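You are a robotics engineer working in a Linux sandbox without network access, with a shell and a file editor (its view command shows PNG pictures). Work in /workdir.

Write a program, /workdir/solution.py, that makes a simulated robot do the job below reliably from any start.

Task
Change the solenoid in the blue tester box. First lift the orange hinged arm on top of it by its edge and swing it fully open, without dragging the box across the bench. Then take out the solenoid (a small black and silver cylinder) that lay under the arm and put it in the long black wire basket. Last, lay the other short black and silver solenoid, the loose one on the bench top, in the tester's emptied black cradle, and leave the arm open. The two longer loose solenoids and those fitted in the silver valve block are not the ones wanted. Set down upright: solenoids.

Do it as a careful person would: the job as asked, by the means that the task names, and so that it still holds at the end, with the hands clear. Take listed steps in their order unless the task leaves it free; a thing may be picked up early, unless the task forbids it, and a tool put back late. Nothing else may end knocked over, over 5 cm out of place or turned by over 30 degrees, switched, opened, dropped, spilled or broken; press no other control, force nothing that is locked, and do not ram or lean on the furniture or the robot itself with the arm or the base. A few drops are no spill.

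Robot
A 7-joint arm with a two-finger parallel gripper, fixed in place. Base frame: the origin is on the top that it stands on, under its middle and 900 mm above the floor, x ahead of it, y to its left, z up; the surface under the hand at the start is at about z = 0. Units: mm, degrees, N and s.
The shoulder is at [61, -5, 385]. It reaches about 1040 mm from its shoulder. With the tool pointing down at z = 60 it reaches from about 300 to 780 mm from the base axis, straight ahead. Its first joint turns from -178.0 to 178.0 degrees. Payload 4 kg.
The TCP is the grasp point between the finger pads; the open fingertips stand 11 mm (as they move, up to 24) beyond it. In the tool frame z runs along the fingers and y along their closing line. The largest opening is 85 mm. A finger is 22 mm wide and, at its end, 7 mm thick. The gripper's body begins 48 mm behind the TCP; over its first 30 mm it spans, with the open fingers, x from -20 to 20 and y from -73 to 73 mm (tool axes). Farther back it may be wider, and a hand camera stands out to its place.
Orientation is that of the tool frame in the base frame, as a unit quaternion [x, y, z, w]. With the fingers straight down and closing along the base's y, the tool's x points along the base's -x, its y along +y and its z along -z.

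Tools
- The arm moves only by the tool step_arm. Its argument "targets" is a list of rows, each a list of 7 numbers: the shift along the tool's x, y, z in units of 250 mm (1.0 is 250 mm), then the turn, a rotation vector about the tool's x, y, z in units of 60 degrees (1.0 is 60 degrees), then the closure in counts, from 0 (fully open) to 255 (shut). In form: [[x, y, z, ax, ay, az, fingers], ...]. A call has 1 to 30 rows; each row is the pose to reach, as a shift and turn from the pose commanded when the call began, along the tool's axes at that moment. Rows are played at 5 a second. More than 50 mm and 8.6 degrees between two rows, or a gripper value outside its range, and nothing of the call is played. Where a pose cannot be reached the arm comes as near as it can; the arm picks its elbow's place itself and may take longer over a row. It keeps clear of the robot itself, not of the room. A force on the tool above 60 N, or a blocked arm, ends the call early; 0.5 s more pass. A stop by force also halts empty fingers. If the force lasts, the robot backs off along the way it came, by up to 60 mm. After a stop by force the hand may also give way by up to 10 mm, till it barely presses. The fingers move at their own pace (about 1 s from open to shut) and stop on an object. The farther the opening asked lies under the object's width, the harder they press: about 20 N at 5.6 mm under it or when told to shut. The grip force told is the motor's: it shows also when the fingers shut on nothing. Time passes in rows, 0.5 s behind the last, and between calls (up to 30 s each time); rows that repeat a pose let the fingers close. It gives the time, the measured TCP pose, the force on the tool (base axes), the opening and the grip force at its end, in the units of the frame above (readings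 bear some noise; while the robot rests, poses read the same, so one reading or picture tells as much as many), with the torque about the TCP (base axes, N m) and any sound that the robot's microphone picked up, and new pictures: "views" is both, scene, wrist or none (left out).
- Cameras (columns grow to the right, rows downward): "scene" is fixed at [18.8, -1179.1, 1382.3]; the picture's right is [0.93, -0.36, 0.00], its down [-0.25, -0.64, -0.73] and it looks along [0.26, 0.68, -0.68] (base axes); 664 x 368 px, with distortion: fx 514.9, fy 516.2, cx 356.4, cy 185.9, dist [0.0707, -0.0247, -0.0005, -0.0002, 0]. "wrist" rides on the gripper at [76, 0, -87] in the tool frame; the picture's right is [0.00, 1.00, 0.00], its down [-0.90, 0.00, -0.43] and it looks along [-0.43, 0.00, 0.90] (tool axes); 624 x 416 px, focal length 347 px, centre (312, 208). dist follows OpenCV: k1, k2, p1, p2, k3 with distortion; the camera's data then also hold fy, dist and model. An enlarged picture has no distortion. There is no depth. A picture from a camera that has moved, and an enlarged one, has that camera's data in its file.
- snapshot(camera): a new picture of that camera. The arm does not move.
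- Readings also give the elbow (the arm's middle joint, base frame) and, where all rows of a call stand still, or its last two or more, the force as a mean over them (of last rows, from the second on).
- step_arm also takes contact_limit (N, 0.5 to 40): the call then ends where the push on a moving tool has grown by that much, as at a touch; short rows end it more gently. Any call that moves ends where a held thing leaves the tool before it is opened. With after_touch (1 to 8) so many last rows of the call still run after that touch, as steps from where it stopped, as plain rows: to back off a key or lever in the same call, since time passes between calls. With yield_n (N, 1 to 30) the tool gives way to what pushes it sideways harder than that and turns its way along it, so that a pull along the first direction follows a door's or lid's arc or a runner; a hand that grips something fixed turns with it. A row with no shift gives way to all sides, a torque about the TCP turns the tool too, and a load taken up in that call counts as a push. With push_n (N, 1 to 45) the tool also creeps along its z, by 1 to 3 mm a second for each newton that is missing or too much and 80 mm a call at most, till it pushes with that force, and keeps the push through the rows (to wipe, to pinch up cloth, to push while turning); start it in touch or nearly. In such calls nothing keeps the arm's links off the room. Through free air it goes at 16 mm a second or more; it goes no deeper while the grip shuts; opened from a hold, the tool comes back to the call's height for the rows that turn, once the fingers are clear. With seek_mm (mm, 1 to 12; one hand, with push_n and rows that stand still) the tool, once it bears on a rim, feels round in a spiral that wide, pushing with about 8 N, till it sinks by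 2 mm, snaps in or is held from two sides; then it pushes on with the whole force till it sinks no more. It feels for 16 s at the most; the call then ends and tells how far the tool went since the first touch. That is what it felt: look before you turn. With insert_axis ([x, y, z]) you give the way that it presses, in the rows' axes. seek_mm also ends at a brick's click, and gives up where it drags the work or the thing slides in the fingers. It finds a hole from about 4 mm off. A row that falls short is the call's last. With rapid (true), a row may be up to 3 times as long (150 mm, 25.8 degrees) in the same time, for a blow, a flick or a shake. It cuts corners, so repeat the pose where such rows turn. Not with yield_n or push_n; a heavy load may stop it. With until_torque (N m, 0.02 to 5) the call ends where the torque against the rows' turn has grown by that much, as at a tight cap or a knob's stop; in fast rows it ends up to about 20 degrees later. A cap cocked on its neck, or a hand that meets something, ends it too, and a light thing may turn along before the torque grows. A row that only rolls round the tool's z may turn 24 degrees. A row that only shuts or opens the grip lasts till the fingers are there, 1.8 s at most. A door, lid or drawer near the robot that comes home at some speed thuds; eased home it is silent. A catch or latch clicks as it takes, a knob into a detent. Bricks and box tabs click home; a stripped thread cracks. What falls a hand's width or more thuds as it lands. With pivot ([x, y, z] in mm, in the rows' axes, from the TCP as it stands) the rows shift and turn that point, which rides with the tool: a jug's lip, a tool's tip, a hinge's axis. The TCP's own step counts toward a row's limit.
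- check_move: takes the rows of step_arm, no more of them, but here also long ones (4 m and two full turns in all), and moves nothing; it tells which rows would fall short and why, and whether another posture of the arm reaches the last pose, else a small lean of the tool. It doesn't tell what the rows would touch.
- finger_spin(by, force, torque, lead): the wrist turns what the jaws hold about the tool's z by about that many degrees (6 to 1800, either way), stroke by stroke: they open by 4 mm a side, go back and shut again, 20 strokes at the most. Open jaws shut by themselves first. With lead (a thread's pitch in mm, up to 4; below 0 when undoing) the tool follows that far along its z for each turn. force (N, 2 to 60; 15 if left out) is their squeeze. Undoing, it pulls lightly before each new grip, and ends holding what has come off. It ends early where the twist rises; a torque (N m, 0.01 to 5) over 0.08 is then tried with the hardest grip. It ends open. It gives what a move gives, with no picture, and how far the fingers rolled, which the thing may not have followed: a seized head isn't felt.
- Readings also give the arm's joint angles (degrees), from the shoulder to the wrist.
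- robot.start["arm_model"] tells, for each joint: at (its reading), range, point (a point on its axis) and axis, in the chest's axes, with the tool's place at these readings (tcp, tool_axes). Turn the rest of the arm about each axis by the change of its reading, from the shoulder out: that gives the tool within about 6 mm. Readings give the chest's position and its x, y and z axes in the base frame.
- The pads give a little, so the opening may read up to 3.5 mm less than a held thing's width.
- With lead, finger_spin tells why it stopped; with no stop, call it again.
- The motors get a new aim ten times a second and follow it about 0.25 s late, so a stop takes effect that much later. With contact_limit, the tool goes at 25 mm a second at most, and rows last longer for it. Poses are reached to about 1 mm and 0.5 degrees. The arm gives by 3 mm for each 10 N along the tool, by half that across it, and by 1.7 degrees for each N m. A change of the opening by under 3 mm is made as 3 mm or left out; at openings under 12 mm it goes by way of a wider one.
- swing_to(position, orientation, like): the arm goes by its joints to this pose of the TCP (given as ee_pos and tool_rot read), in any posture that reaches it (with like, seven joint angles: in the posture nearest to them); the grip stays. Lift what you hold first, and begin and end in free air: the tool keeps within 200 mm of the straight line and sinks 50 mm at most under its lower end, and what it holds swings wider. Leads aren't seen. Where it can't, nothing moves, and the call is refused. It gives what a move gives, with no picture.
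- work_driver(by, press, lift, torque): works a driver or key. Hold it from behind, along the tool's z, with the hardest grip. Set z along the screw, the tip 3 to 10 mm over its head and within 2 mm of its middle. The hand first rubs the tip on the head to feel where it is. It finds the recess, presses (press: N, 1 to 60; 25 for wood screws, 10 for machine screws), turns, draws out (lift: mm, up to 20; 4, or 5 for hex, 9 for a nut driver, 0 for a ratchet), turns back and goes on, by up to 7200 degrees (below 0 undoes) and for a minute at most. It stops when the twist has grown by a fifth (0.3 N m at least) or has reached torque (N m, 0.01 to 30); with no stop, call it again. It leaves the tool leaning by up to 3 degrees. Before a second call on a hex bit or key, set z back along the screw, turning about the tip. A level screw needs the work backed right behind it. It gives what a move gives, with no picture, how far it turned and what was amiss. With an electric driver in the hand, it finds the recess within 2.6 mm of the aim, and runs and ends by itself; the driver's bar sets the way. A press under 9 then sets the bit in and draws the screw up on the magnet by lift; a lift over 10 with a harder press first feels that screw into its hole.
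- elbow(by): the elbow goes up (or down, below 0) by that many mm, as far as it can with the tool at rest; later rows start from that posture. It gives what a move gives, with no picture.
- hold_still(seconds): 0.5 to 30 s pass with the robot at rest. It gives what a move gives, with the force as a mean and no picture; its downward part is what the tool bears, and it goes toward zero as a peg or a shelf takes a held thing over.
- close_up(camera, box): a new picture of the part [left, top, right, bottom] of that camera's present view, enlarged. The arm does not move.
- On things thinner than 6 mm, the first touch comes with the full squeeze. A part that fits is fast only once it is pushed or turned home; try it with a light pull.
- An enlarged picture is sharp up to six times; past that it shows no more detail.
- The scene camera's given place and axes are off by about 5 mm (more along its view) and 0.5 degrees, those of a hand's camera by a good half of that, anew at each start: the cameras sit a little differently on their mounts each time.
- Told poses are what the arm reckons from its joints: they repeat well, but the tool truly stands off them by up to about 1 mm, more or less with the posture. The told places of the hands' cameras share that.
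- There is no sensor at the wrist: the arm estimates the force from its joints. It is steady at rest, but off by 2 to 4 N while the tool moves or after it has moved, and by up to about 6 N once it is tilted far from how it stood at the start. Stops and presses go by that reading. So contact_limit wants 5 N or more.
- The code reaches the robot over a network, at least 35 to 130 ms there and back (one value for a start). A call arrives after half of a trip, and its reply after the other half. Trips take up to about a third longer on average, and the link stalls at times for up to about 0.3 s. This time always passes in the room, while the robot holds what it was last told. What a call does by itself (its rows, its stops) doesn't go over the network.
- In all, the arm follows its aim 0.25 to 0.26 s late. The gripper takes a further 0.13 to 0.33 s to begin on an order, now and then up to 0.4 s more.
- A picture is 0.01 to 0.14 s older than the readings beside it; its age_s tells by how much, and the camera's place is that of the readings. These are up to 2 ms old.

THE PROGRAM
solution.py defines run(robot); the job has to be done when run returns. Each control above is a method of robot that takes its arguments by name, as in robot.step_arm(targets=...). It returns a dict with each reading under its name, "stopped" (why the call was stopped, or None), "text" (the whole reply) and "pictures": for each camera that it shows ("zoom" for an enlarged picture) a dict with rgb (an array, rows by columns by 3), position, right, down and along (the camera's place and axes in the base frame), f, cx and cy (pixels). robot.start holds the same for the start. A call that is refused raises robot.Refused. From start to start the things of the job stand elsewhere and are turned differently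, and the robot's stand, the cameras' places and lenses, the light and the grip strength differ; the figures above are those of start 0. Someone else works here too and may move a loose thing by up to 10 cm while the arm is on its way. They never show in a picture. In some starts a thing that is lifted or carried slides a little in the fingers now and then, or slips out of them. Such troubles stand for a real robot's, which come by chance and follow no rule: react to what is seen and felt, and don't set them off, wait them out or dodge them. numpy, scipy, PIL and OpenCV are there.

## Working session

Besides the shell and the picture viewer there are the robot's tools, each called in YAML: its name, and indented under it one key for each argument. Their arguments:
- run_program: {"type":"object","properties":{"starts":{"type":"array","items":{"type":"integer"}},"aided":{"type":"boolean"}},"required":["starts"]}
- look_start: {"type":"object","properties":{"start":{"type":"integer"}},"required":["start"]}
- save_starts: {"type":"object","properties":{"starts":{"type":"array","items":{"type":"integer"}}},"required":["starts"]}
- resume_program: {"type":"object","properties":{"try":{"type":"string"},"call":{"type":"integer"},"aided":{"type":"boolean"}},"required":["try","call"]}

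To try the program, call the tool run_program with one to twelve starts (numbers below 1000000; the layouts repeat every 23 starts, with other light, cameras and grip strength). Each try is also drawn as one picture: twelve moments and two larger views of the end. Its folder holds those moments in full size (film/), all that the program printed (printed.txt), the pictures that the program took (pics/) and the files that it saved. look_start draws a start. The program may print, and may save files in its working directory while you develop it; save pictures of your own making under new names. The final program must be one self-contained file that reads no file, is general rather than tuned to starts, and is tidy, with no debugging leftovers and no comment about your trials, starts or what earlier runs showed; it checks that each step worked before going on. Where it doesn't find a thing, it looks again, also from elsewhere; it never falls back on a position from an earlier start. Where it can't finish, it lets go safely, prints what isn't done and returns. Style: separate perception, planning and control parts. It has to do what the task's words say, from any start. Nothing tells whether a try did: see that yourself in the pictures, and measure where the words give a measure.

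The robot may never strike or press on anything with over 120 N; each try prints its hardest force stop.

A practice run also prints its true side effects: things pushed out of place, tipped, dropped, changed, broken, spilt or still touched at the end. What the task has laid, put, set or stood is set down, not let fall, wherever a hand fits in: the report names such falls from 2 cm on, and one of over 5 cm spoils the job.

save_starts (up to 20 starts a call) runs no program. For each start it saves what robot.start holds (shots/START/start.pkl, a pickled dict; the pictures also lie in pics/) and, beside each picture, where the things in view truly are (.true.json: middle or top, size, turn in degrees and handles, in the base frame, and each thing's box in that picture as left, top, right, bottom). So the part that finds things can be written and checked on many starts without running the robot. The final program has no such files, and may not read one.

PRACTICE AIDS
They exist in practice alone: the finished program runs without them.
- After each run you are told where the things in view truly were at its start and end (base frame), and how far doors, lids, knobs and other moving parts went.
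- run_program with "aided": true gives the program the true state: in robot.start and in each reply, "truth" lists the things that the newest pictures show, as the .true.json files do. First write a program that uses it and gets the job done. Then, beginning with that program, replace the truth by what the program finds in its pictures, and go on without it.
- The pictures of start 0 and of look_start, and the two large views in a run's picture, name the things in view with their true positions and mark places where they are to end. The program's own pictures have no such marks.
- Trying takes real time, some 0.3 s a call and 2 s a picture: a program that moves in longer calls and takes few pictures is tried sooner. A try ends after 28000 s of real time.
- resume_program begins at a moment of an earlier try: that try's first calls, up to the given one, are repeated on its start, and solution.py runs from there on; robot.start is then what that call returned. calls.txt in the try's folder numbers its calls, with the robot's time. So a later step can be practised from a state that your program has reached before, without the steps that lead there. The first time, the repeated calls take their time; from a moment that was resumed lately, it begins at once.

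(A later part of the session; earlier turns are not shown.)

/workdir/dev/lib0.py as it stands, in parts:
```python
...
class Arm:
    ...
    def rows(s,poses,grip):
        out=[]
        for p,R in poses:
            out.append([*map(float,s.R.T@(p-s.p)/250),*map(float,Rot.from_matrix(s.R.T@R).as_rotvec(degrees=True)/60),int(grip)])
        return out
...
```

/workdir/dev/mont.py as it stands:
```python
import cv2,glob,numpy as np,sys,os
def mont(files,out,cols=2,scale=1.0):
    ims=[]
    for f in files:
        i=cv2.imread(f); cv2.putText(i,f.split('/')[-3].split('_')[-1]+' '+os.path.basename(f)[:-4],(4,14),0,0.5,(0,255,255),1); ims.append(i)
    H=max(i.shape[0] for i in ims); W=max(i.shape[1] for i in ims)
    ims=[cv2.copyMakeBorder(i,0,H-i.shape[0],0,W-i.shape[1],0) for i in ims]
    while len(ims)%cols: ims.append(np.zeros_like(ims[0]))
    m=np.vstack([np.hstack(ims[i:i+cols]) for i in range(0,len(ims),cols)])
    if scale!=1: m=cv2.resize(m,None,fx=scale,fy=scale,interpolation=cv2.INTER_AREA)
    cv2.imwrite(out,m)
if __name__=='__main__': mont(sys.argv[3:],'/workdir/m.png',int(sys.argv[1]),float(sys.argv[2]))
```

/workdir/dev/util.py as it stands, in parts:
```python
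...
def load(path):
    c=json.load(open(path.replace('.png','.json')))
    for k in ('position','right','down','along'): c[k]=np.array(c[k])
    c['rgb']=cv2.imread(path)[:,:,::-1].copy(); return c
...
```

run_program:
  starts: [6,21,22,8]
  aided: true

```text
start 6: the program ran to its end; ended at 25 s after 14 calls; force stops 0; side effects: none; picture: runs/009_start6/film.png
truly, at the start (base frame, mm): probe arm middle [562.0, 38.0, 115.0], turned to 0.1 degrees (shut -9.0, open 106.0); spare solenoid middle [550.0, 15.0, 94.0], turned -45.0 degrees; lock-up solenoid middle [321.0, -246.0, 16.0], turned -54.0 degrees; tester cradle top [544.0, 21.0, 79.0], turned -45.0 degrees; solenoid tester middle [544.0, 21.0, 60.0], turned -45.0 degrees; steel parts dish middle [474.0, -205.0, 21.0], turned -45.0 degrees; test key middle [544.0, -92.0, 35.0], slid to -0.0 (shut 0.0, open 2.0); tester on key middle [516.0, -64.0, 35.0], slid to -0.0 (shut 0.0, open 2.0); servo cover middle [375.0, -120.0, 6.0], turned -45.0 degrees
truly, at the end (base frame, mm): probe arm middle [562.0, 38.0, 115.0], turned to 0.1 degrees (shut -9.0, open 106.0); spare solenoid middle [550.0, 15.0, 94.0], turned -45.0 degrees; lock-up solenoid middle [321.0, -246.0, 16.0], turned -54.0 degrees; tester cradle top [544.0, 21.0, 79.0], turned -45.0 degrees; solenoid tester middle [544.0, 21.0, 60.0], turned -45.0 degrees; servo cover middle [375.0, -120.0, 6.0], turned -45.0 degrees; steel parts dish middle [474.0, -205.0, 21.0], turned -45.0 degrees; funnel middle [276.0, -21.0, 63.0], turned -45.0 degrees; tester on key middle [516.0, -64.0, 35.0], slid to -0.0 (shut 0.0, open 2.0); test key middle [544.0, -92.0, 35.0], slid to -0.0 (shut 0.0, open 2.0); spacer sleeve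 middle [694.0, -399.0, 4.0], turned -45.0 degrees
truly, parts that move: probe arm turns from -9 (shut) to 106 (open) degrees: 0.1 at the start, 0.1 to 0.1 on the way, 0.1 at the end; test key slides from 0 (shut) to 2 (open) mm: -0 at the start, -0 to -0 on the way, -0 at the end; tester on key slides from 0 (shut) to 2 (open) mm: -0 at the start, -0 to -0 on the way, -0 at the end
{'name': 'mesh basket', 'centre': [916.0, -198.0, 72.0], 'size': [434.0, 102.0, 145.0], 'yaw': -75.0, 'tilt': 0, 'foot_top_z': [0.0, 145.0]}

start 21: the program ran to its end; ended at 26 s after 14 calls; force stops 0; side effects: none; picture: runs/009_start21/film.png
truly, at the start (base frame, mm): probe arm middle [562.0, 39.0, 115.0], turned to 0.1 degrees (shut -9.0, open 106.0); spare solenoid middle [550.0, 15.0, 94.0], turned -45.0 degrees; lock-up solenoid middle [376.0, -497.0, 16.0], turned -130.0 degrees; tester cradle top [544.0, 21.0, 79.0], turned -45.0 degrees; solenoid tester middle [544.0, 21.0, 60.0], turned -45.0 degrees; steel parts dish middle [474.0, -205.0, 21.0], turned -45.0 degrees
truly, at the end (base frame, mm): probe arm middle [562.0, 39.0, 115.0], turned to 0.1 degrees (shut -9.0, open 106.0); spare solenoid middle [550.0, 15.0, 94.0], turned -45.0 degrees; lock-up solenoid middle [376.0, -497.0, 16.0], turned -130.0 degrees; tester cradle top [544.0, 21.0, 79.0], turned -45.0 degrees; solenoid tester middle [544.0, 21.0, 60.0], turned -45.0 degrees; steel parts dish middle [474.0, -205.0, 21.0], turned -45.0 degrees; ring pliers middle [723.0, -519.0, 6.0], turned -45.0 degrees; pliers handle middle [748.0, -562.0, 6.0], turned to -0.0 degrees (shut 0.0, open 24.0); servo cover middle [375.0, -120.0, 6.0], turned -45.0 degrees; valve body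 bolt middle [737.0, -381.0, 4.0], turned 176.0 degrees; valve body bolt middle [735.0, -369.0, 4.0], turned -156.0 degrees; valve body bolt middle [738.0, -349.0, 4.0], turned 178.0 degrees; valve body bolt middle [743.0, -335.0, 4.0], turned 175.0 degrees
truly, parts that move: probe arm turns from -9 (shut) to 106 (open) degrees: 0.1 at the start, 0.1 to 0.1 on the way, 0.1 at the end; tester on key slides from 0 (shut) to 2 (open) mm: -0 at the start, -0 to -0 on the way, -0 at the end; test key slides from 0 (shut) to 2 (open) mm: -0 at the start, -0 to -0 on the way, -0 at the end; pliers handle turns from 0 (shut) to 24 (open) degrees: -0 at the start, -0 to -0 on the way, -0 at the end
{'name': 'mesh basket', 'centre': [870.0, -45.0, 72.0], 'size': [434.0, 102.0, 145.0], 'yaw': 137.0, 'tilt': 0, 'foot_top_z': [0.0, 145.0]}

start 22: the program ran to its end; ended at 34 s after 14 calls; force stops 0; side effects: none; picture: runs/009_start22/film.png
truly, at the start (base frame, mm): probe arm middle [370.0, 474.0, 115.0], turned to 0.1 degrees (shut -9.0, open 106.0); spare solenoid middle [378.0, 450.0, 94.0], turned 0.0 degrees; mesh basket top [779.0, 474.0, 5.0], turned -171.0 degrees; lock-up solenoid middle [367.0, 100.0, 16.0], turned -127.0 degrees; tester cradle top [370.0, 450.0, 79.0], turned 0.0 degrees; solenoid tester middle [370.0, 450.0, 60.0], turned 0.0 degrees; tester on key middle [410.0, 369.0, 35.0], slid to -0.0 (shut 0.0, open 2.0); test key middle [450.0, 369.0, 35.0], slid to -0.0 (shut 0.0, open 2.0)
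truly, at the end (base frame, mm): probe arm middle [370.0, 474.0, 115.0], turned to 0.1 degrees (shut -9.0, open 106.0); spare solenoid middle [378.0, 450.0, 94.0], turned 0.0 degrees; mesh basket top [779.0, 474.0, 5.0], turned -171.0 degrees; lock-up solenoid middle [367.0, 100.0, 16.0], turned -127.0 degrees; tester cradle top [370.0, 450.0, 79.0], turned 0.0 degrees; solenoid tester middle [370.0, 450.0, 60.0], turned 0.0 degrees; servo cover middle [350.0, 230.0, 6.0], turned 0.0 degrees; steel parts dish middle [480.0, 240.0, 21.0], turned 0.0 degrees; funnel middle [210.0, 230.0, 63.0], turned 0.0 degrees; tester on key middle [410.0, 369.0, 35.0], slid to -0.0 (shut 0.0, open 2.0); test key middle [450.0, 369.0, 35.0], slid to -0.0 (shut 0.0, open 2.0); bath heat key middle [90.0, 406.0, 45.0], slid to -0.0 (shut 0.0, open 2.0)
truly, parts that move: probe arm turns from -9 (shut) to 106 (open) degrees: 0.1 at the start, 0.1 to 0.1 on the way, 0.1 at the end; tester on key slides from 0 (shut) to 2 (open) mm: -0 at the start, -0 to -0 on the way, -0 at the end; test key slides from 0 (shut) to 2 (open) mm: -0 at the start, -0 to -0 on the way, -0 at the end; bath heat key slides from 0 (shut) to 2 (open) mm: -0 at the start, -0 to -0 on the way, -0 at the end; bath start key slides from 0 (shut) to 2 (open) mm: -0 at the start, -0 to -0 on the way, -0 at the end
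{'name': 'mesh basket', 'centre': [779.0, 474.0, 72.0], 'size': [434.0, 102.0, 145.0], 'yaw': -171.0, 'tilt': 0, 'foot_top_z': [0.0, 145.0]}

start 8: the program ran to its end; ended at 33 s after 14 calls; force stops 0; side effects: none; picture: runs/009_start8/film.png
truly, at the start (base frame, mm): probe arm middle [526.0, 74.0, 115.0], turned to 0.1 degrees (shut -9.0, open 106.0); spare solenoid middle [515.0, 51.0, 94.0], turned -45.0 degrees; mesh basket top [969.0, -99.0, 5.0], turned -46.0 degrees; lock-up solenoid middle [216.0, -212.0, 16.0], turned -36.0 degrees; tester cradle top [509.0, 57.0, 79.0], turned -45.0 degrees; solenoid tester middle [509.0, 57.0, 60.0], turned -45.0 degrees; bath lid middle [276.0, 361.0, 205.0], turned -45.0 degrees; ultrasonic bath plug middle [490.0, 490.0, 270.0], turned -45.0 degrees; ultrasonic bath middle [276.0, 361.0, 93.0], turned -45.0 degrees; bath start key middle [252.0, 252.0, 45.0], slid to -0.0 (shut 0.0, open 2.0); bath heat key middle [280.0, 224.0, 45.0], slid to -0.0 (shut 0.0, open 2.0); ultrasonic bath cord middle [447.0, 474.0, 68.0]; solenoid tester plug middle [688.0, 292.0, 200.0], turned -45.0 degrees
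truly, at the end (base frame, mm): probe arm middle [526.0, 74.0, 115.0], turned to 0.1 degrees (shut -9.0, open 106.0); spare solenoid middle [515.0, 51.0, 94.0], turned -45.0 degrees; mesh basket top [969.0, -99.0, 5.0], turned -46.0 degrees; lock-up solenoid middle [216.0, -212.0, 16.0], turned -36.0 degrees; tester cradle top [509.0, 57.0, 79.0], turned -45.0 degrees; solenoid tester middle [509.0, 57.0, 60.0], turned -45.0 degrees; servo cover middle [339.0, -85.0, 6.0], turned -45.0 degrees; steel parts dish middle [438.0, -170.0, 21.0], turned -45.0 degrees; funnel middle [240.0, 14.0, 63.0], turned -45.0 degrees; tester on key middle [480.0, -29.0, 35.0], slid to -0.0 (shut 0.0, open 2.0); test key middle [509.0, -57.0, 35.0], slid to -0.0 (shut 0.0, open 2.0)
truly, parts that move: probe arm turns from -9 (shut) to 106 (open) degrees: 0.1 at the start, 0.1 to 0.1 on the way, 0.1 at the end; bath start key slides from 0 (shut) to 2 (open) mm: -0 at the start, -0 to -0 on the way, -0 at the end; bath heat key slides from 0 (shut) to 2 (open) mm: -0 at the start, -0 to -0 on the way, -0 at the end; tester on key slides from 0 (shut) to 2 (open) mm: -0 at the start, -0 to -0 on the way, -0 at the end; test key slides from 0 (shut) to 2 (open) mm: -0 at the start, -0 to -0 on the way, -0 at the end
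{'name': 'mesh basket', 'centre': [969.0, -99.0, 72.0], 'size': [434.0, 102.0, 145.0], 'yaw': -46.0, 'tilt': 0, 'foot_top_z': [0.0, 145.0]}
```

```bash
cd /workdir; ls runs/009_start8 runs/009_start8/pics | tr '\n' ' '; python3 dev/mont.py 3 0.75 $(for s in 8 6; do ls runs/009_start$s/pics/*_{wrist,zoom}.png | grep -v 000_ | sort | sed -n '1p;4,8p'; done)
```

```text
runs/009_start8: calls.txt film film.png log.pkl pics printed.txt solution.py  runs/009_start8/pics: 000_scene.json 000_scene.png 000_wrist.json 000_wrist.png 004_zoom.json 004_zoom.png 006_zoom.json 006_zoom.png 009_zoom.json 009_zoom.png 011_scene.json 011_scene.png 011_wrist.json 011_wrist.png 012_wrist.json 012_wrist.png 015_scene.json 015_scene.png 015_wrist.json 015_wrist.png 016_wrist.json 016_wrist.png 017_zoom.json 017_zoom.png 
```

View /workdir/m.png

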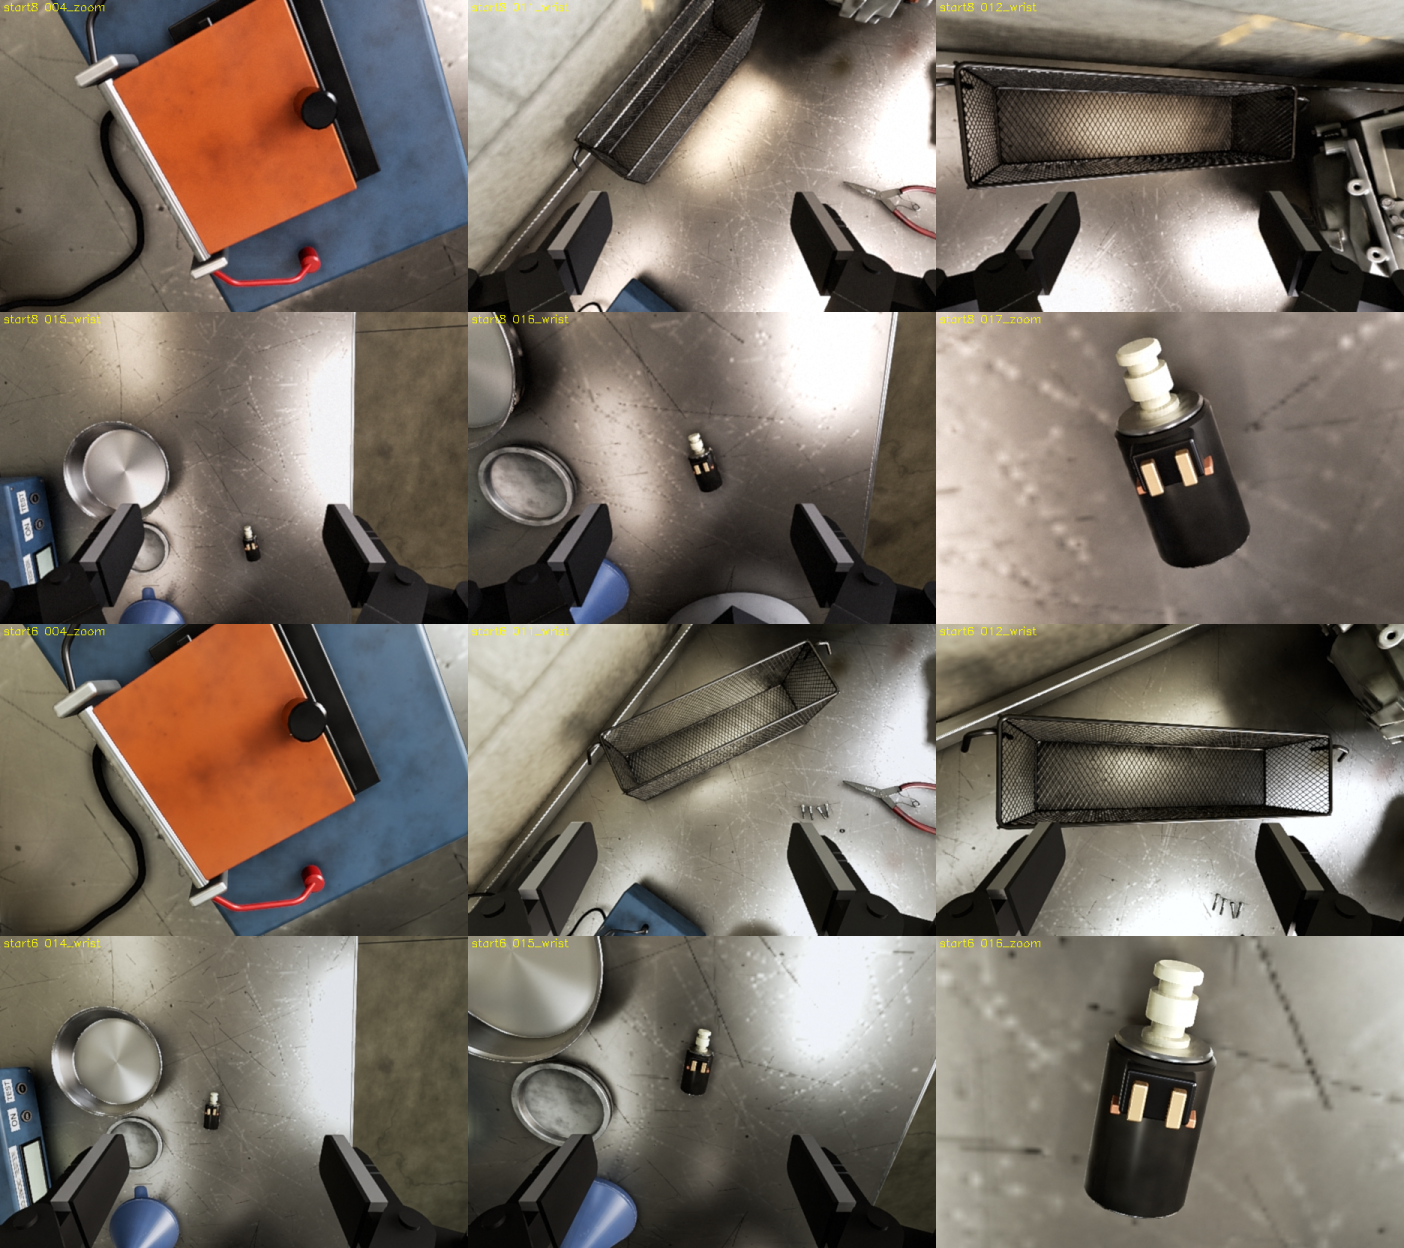

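```bash
cd /workdir/dev; cat > p0_head.py <<'E'
"""Change the solenoid in the blue tester box.

The file has five parts: geometry and part shapes, perception, planning, control, and the job.
Units are mm, degrees and N, in the robot's base frame unless a name says otherwise.
"""
import itertools
from dataclasses import dataclass, replace

import cv2
import numpy as np
from scipy.optimize import least_squares
from scipy.spatial.transform import Rotation

# ======================================================================================
# Geometry and part shapes
# ======================================================================================

UP = np.array([0.0, 0.0, 1.0])


def unit(vector):
    vector = np.asarray(vector, float)
    return vector / np.linalg.norm(vector)


def heading(degrees):
    return np.array([np.cos(np.radians(degrees)), np.sin(np.radians(degrees)), 0.0])


def azimuth(vector):
    return np.degrees(np.arctan2(vector[1], vector[0]))


def wrap(degrees, period=360.0):
    return (degrees + period / 2) % period - period / 2


def turn(axis, degrees):
    return Rotation.from_rotvec(unit(axis) * degrees, degrees=True).as_matrix()


def pointing_down(yaw):
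    """Tool orientation with the fingers straight down and the tool's x along this heading."""
    return np.column_stack([heading(yaw), heading(yaw - 90), -UP])


def lattice(*axes):
    return np.stack(np.meshgrid(*axes, indexing="ij"), -1).reshape(-1, len(axes)).astype(float)


@dataclass(frozen=True)
class Pose:
    """A frame: its origin p and its axes as the columns of R."""
    p: np.ndarray
    R: np.ndarray

    @staticmethod
    def flat(x, y, yaw, z=0.0):
        return Pose(np.array([x, y, z], float), turn(UP, yaw))

    @property
    def yaw(self):
        return azimuth(self.R[:, 0])

    def to_world(self, points):
        return np.asarray(points, float) @ self.R.T + self.p

    def to_local(self, points):
        return (np.asarray(points, float) - self.p) @ self.R

    def __mul__(self, other):
        return Pose(self.to_world(other.p), self.R @ other.R)

    def inverse(self):
        return Pose(-self.p @ self.R, self.R.T)

    def moved(self, shift):
        return Pose(self.p + shift, self.R)

    def at_height(self, z):
        return Pose(np.array([self.p[0], self.p[1], z]), self.R)


class Tester:
    """Origin on the bench under the cradle's middle, x along the hinge, y towards the hinge."""
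    HALF_LENGTH, HALF_DEPTH, TOP = 110.0, 80.0, 75.0
    CRADLE_FLOOR, CRADLE_HALF_LENGTH, CRADLE_HALF_GAP, RAIL_TOP = 79.0, 48.0, 15.0, 88.0
    HINGE = np.array([0.0, 65.0, 113.0])
    ARM_HALF_WIDTH, ARM_LENGTH, ARM_HALF_THICKNESS, ARM_OPEN = 45.0, 78.0, 3.0, 106.0

    @classmethod
    def arm_points(cls, points, angle):
        """Points of the arm (across, out from the hinge, above its mid-plane) at an opening angle."""
        return (np.asarray(points, float) * [1, -1, 1]) @ turn([-1, 0, 0], angle).T + cls.HINGE


E
cat > p1_view.py <<'E'
# ======================================================================================
# Perception
# ======================================================================================

class View:
    """A picture with its camera. `error` corrects the told camera pose (shift, rotation vector)."""

    def __init__(self, picture, error=np.zeros(6), hand=None):
        self.picture, self.hand = picture, hand
        self.rgb = picture["rgb"]
        told = np.column_stack([picture["right"], picture["down"], picture["along"]])
        self.camera = (Pose(np.array(picture["position"], float), told)
                       * Pose(error[:3], Rotation.from_rotvec(error[3:], degrees=True).as_matrix()))
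        self.focal = np.array([picture["f"], picture.get("fy", picture["f"])])
        self.centre = np.array([picture["cx"], picture["cy"]]) - 0.5
        self.distortion = np.array(picture.get("dist", np.zeros(5)), float)
        self.size = np.array(self.rgb.shape[1::-1])

    def project(self, points):
        local = self.camera.to_local(points)
        xy = np.clip(local[..., :2] / np.maximum(local[..., 2:], 1.0), -1.3, 1.3)
        if self.distortion.any():
            k1, k2, p1, p2, k3 = self.distortion
            x, y = xy[..., 0], xy[..., 1]
            r2 = x * x + y * y
            gain = 1 + r2 * (k1 + r2 * (k2 + r2 * k3))
            xy = np.stack([x * gain + 2 * p1 * x * y + p2 * (r2 + 2 * x * x),
                           y * gain + p1 * (r2 + 2 * y * y) + 2 * p2 * x * y], -1)
        return xy * self.focal + self.centre

    def on_level(self, pixel, z):
        """Where the ray through a pixel meets the level plane at height z."""
        xy = ((np.asarray(pixel, float) - self.centre) / self.focal).reshape(1, 1, 2)
        ray = self.camera.R @ np.append(cv2.undistortPoints(xy, np.eye(3), self.distortion).ravel(), 1.0)
        return self.camera.p + ray * (z - self.camera.p[2]) / min(ray[2], -1e-3)

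    def pixels_per_mm(self, point):
        return self.focal[0] / max(self.camera.to_local(point)[2], 1.0)

    def free_mask(self):
        """1 where the picture shows the room, 0 where the robot's own hand may be in the way."""
        mask = np.ones(self.rgb.shape[:2], np.uint8)
        for corners in self.hand or ():
            if self.camera.to_local(corners)[:, 2].min() > 10:
                cv2.fillConvexPoly(mask, cv2.convexHull(self.project(corners).astype(np.int32)), 0)
        return mask.astype(np.float32)

    def grey(self):
        return self.rgb.astype(np.float32).mean(2)


def sample(image, pixels, outside=0.0):
    """Interpolated image values at pixel positions of any shape."""
    flat = np.asarray(pixels, np.float32).reshape(-1, 2)
    count = len(flat)
    padded = np.zeros((-(-count // 1024) * 1024, 2), np.float32)
    padded[:count] = flat
    values = cv2.remap(image, padded.reshape(-1, 1024, 2), None, cv2.INTER_LINEAR,
                       borderMode=cv2.BORDER_CONSTANT, borderValue=(outside,) * 4)
    return values.reshape((-1,) + image.shape[2:])[:count].reshape(np.shape(pixels)[:-1] + image.shape[2:])


def blur(image, sigma):
    return cv2.GaussianBlur(image, (0, 0), max(sigma, 0.3))


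def ramp(value, low, high):
    return np.clip((value - low) / (high - low), 0, 1).astype(np.float32)


def place_flat(points, poses):
    """Model points (n, 3) carried to each of the level poses (m, [x, y, yaw]): (m, n, 3)."""
    cos, sin = np.cos(np.radians(poses[:, 2:3])), np.sin(np.radians(poses[:, 2:3]))
    x, y, z = points.T
    return np.stack([poses[:, :1] + cos * x - sin * y, poses[:, 1:2] + sin * x + cos * y,
                     np.broadcast_to(z, (len(poses), len(z)))], -1)


def climb(score, start, steps, rounds):
    """Pattern search for the highest score; `score` takes a batch of parameter rows."""
    best, steps = np.array(start, float), np.array(steps, float)
    moves = lattice(*[(0, -1, 1)] * len(best))
    for _ in range(rounds):
        for _ in range(8):
            scores = score(best + moves * steps)
            choice = int(np.argmax(scores))
            if choice == 0:
                break
            best = best + moves[choice] * steps
        steps = steps / 2
    return best, float(scores.max())


E
cat > p2_tester.py <<'E'
# ---- the tester -----------------------------------------------------------------------

def orange_map(view):
    red, green, blue = blur(view.rgb.astype(np.float32), 0.7).transpose(2, 0, 1)
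    return (ramp((red - blue) / (red + blue + 20), 0.22, 0.36) * ramp((red - green) / (red + green + 20), 0.10, 0.18)
            * ramp((green - blue) / (red + 20), 0.04, 0.10))


def blue_map(view):
    red, _, blue = blur(view.rgb.astype(np.float32), 1.0).transpose(2, 0, 1)
    return ramp((blue - red) / (blue + red + 20), 0.06, 0.14)


def rectangle_outline(half_x, half_y, z, step):
    along_x = np.linspace(-half_x, half_x, int(2 * half_x / step) + 1)
    along_y = np.linspace(-half_y, half_y, int(2 * half_y / step) + 1)
    return np.vstack([lattice(along_x, (-half_y, half_y), [z]), lattice((-half_x, half_x), along_y, [z])])


def find_tester(view):
    """Rough pose of the tester, as a shut orange plate on a blue box; None if it is not seen."""
    orange, blue = orange_map(view), blue_map(view)
    painted = np.maximum(orange, blue)
    plate = Tester.arm_points(lattice(np.linspace(-40, 40, 7), np.linspace(8, 73, 6), [3]), 0)
    rim = rectangle_outline(Tester.HALF_LENGTH - 7, Tester.HALF_DEPTH - 7, Tester.TOP, 12)
    beyond = [rectangle_outline(Tester.HALF_LENGTH + 10, Tester.HALF_DEPTH + 10, z, 12) for z in (0, Tester.TOP)]

    def score(poses):
        seen = lambda image, points: sample(image, view.project(place_flat(points, poses)))
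        spill = np.minimum(seen(blue, beyond[0]), seen(blue, beyond[1])).mean(1)
        return (seen(orange, plate).mean(1) + seen(painted, rim).mean(1) + seen(blue, rim).mean(1)) / 3 - spill

    best, best_score = None, 0.62
    count, _, stats, middles = cv2.connectedComponentsWithStats((orange > 0.5).astype(np.uint8))
    for index in range(1, count):
        middle = view.on_level(middles[index], Tester.HINGE[2])
        if not 1200 < stats[index, cv2.CC_STAT_AREA] / view.pixels_per_mm(middle) ** 2 < 14000:
            continue
        guesses = np.array([[*(middle - plate[:, 1].mean() * heading(yaw + 90))[:2], yaw] for yaw in range(0, 360, 5)])
        found, value = climb(score, guesses[np.argmax(score(guesses))], (4, 4, 3), 3)
        if value > best_score:
            best, best_score = Pose.flat(*found), value
    return best


def arm_edges(view, tester, angle):
    """The side and free edges of the orange arm that form its outline in a view: (start, end) pairs."""
    eye = tester.to_local(view.camera.p)
    half, length, thick = Tester.ARM_HALF_WIDTH, Tester.ARM_LENGTH, Tester.ARM_HALF_THICKNESS
    edges = []
    for start, end, outward in (((-half, 14), (-half, length - 4), (-1, 0)), ((half, 14), (half, length - 4), (1, 0)),
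                                ((-half + 4, length), (-16, length), (0, 1)), ((16, length), (half - 4, length), (0, 1))):
        origin, tip = Tester.arm_points([(*start, 0), (*np.add(start, outward), 0)], angle)
        level = -thick if (eye - origin) @ (tip - origin) > 0 else thick
        edges.append(Tester.arm_points([(*start, level), (*end, level)], angle))
    return edges


def trace_arm(view, tester, reach):
    """Pixels on the outline of the shut arm, sought within `reach` mm of where it is expected."""
    red, _, blue = blur(view.rgb.astype(np.float32), 0.8).transpose(2, 0, 1)
    warmth, orange = red - blue, orange_map(view)
    middle = view.project(tester.to_world(Tester.arm_points([0, Tester.ARM_LENGTH / 2, 0], 0)))
    scale = view.pixels_per_mm(tester.to_world(Tester.HINGE))
    offsets = np.arange(-reach * scale, reach * scale, 0.25)
    traced = []
    for edge in arm_edges(view, tester, 0):
        ends = view.project(tester.to_world(edge))
        normal = unit([ends[1, 1] - ends[0, 1], ends[0, 0] - ends[1, 0]])
        normal *= np.sign(normal @ (ends[0] - middle))
        pixels = []
        for foot in np.linspace(*ends, 14):
            line = foot + offsets[:, None] * normal
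            inside = np.flatnonzero(sample(orange, line) > 0.5)
            if not len(inside) or not 16 <= inside[-1] < len(offsets) - 16:
                continue
            near = slice(inside[-1] - 16, inside[-1] + 17)
            profile = sample(warmth, line[near], np.nan)
            if np.isfinite(profile).all():
                pixels.append(line[near][np.flatnonzero(profile >= (profile[:6].mean() + profile[-6:].mean()) / 2)[-1]])
        if len(pixels) >= 5:
            traced.append((edge, np.array(pixels)))
    return traced


def calibrate_on_tester(pictures, tester):
    """The tester's exact pose and the hand camera's mounting error, from views of the shut arm.

    Returns (pose, error, mean misfit in mm)."""
    state = np.array([*tester.p[:2], tester.yaw, 0, 0, 0, 0, 0, 0])
    expected_error = np.array([3, 3, 5, 0.35, 0.35, 0.35])
    misfit = np.inf
    for reach in (12, 5, 3):
        traces = [trace_arm(View(picture, state[3:]), Pose.flat(*state[:3]), reach) for picture in pictures]
        if sum(len(trace) >= 3 for trace in traces) < 2:
            return tester, np.zeros(6), np.inf

        def residuals(values):
            pose, gaps = Pose.flat(*values[:3]), []
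            for picture, trace in zip(pictures, traces):
                view = View(picture, values[3:])
                for edge, pixels in trace:
                    start, end = view.project(pose.to_world(edge))
                    gaps.append((pixels - start) @ unit([end[1] - start[1], start[0] - end[0]])
                                / view.pixels_per_mm(pose.to_world(edge[0])))
            return np.concatenate(gaps + [values[3:] / expected_error * 0.8])

        fit = least_squares(residuals, state, loss="soft_l1", f_scale=0.4)
        state, misfit = fit.x, float(np.abs(fit.fun[:-6]).mean())
    return Pose.flat(*state[:3]), state[3:], misfit


def arm_angle(view, tester):
    """The arm's opening angle that best explains the orange in a view, and how well (0 to 1)."""
    orange = orange_map(view) > 0.5
    free = view.free_mask() > 0
    slab = lambda margin, angle: tester.to_world(Tester.arm_points(lattice(
        (-Tester.ARM_HALF_WIDTH - margin, Tester.ARM_HALF_WIDTH + margin), (3, Tester.ARM_LENGTH + margin), (-3, 3)), angle))

    def outline(points):
        mask = np.zeros(orange.shape, np.uint8)
        cv2.fillConvexPoly(mask, cv2.convexHull(np.round(view.project(points)).astype(np.int32)), 1)
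        return (mask > 0) & free

    orange &= outline(np.vstack([slab(10, angle) for angle in range(-10, 120, 10)]))
    angles = np.arange(-9.0, Tester.ARM_OPEN + 4)
    overlaps = [(mask & orange).sum() / max((mask | orange).sum(), 1) for mask in (outline(slab(0, a)) for a in angles)]
    return float(angles[np.argmax(overlaps)]), float(max(overlaps))


E
cat > t1.py <<'E'
import pickle,json,time,glob
exec(''.join(open(f).read() for f in ('p0_head.py','p1_view.py','p2_tester.py')))
for s in range(40):
    d=pickle.load(open(f'/workdir/shots/{s}/start.pkl','rb'))
    T={t['name']:t for t in json.load(open(f'/workdir/shots/{s}/pics/000_scene.true.json'))['things']}
    out=[]
    for c in ('scene','wrist'):
        t=find_tester(View(d['pictures'][c])); tt=T['solenoid tester']
        out.append(None if t is None else tuple(int(round(x)) for x in (*(t.p-tt['centre'])[:2],wrap(t.yaw-tt['yaw']))))
    print(s,*out,end=' | ')
print()
for f in sorted(glob.glob('/workdir/runs/009*/log.pkl')):
    L=pickle.load(open(f,'rb')); tt=L[0]['T']['solenoid tester']; t0=time.time()
    t,e,m=calibrate_on_tester([l['pics']['zoom'] for l in L if l['tag']=='cal'],Pose.flat(tt['centre'][0]+4,tt['centre'][1]-3,tt['yaw']+3))
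    print(f[-20:],tt['centre'],t.p.round(1),round(t.yaw,2),e.round(2),round(m,3),round(time.time()-t0,1))
E
python3 t1.py
```

```text
0 (-5, 28, 0) (-1, -1, 0) | 1 (0, 5, -1) (-5, -11, 1) | 2 (-1, -5, 0) (-3, -7, 0) | 3 (10, -10, -3) (-4, -13, 1) | 4 (-4, 7, -1) (-3, -4, 0) | 5 (-8, -8, -2) (-3, -11, 0) | 6 (-9, 2, -1) (0, -6, 0) | 7 (-13, -28, -2) (0, 0, 0) | 8 (-5, -2, 1) (-6, 6, 1) | 9 (5, -6, 0) (-1, -3, -1) | 10 (-14, 8, 2) (-2, -5, 2) | 11 (-16, -14, -1) None | 12 (-3, 3, 0) (-7, 1, 0) | 13 (0, 1, 1) (0, -4, 0) | 14 None None | 15 (0, 18, 0) (-2, -3, 1) | 16 (1, -12, 2) (-1, 5, 0) | 17 (8, 5, -4) (0, -6, -1) | 18 (-1, -8, 1) (-4, -3, -1) | 19 (3, -18, -2) (-3, -8, 2) | 20 (7, -29, -4) (-5, 1, 0) | 21 (-2, -4, -2) (-3, -6, -1) | 22 (1, 7, 0) (-2, 1, -2) | 23 (-5, -19, -2) (-4, -5, -1) | 24 (13, -5, -1) (-2, -4, 0) | 25 (-7, -8, 1) (1, 4, -1) | 26 (13, -18, 1) (1, 3, 0) | 27 (-1, -12, 0) (-4, -2, 1) | 28 (-5, -26, 1) (-4, -2, 0) | 29 (-21, -3, -4) (-2, 1, 2) | 30 (-7, -3, 1) None | 31 (1, -14, -2) (-5, 0, -2) | 32 (7, -35, -1) (-8, -2, 1) | 33 (-5, -8, 0) (-6, 5, 0) | 34 (-30, 9, -2) (-6, 1, -1) | 35 (4, 9, -4) (3, -1, -1) | 36 (8, 11, -3) None | 37 (0, -20, -1) (3, -3, -1) | 38 (-5, -15, -3) (-2, 6, 0) | 39 (-4, -27, -2) (2, 1, 0) | 
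/009_start21/log.pkl [544.0, 21.0, 60.0] [541.3  19.    0. ] -44.83 [ 2.01  0.32 -5.06  0.   -0.25 -0.07] 0.079 0.2
/009_start22/log.pkl [370.0, 450.0, 60.0] [369.4 447.2   0. ] 0.14 [-2.41 -0.04 -0.36  0.04  0.1   0.  ] 0.105 0.1
s/009_start6/log.pkl [544.0, 21.0, 60.0] [541.5  19.1   0. ] -45.07 [ 3.    1.43  3.03 -0.22  0.3   0.02] 0.124 0.2
s/009_start8/log.pkl [509.0, 57.0, 60.0] [507.2  53.3   0. ] -44.64 [-0.26  4.05 -4.38  0.    0.03  0.01] 0.131 0.1<string>:23: RuntimeWarning: invalid value encountered in divide
```

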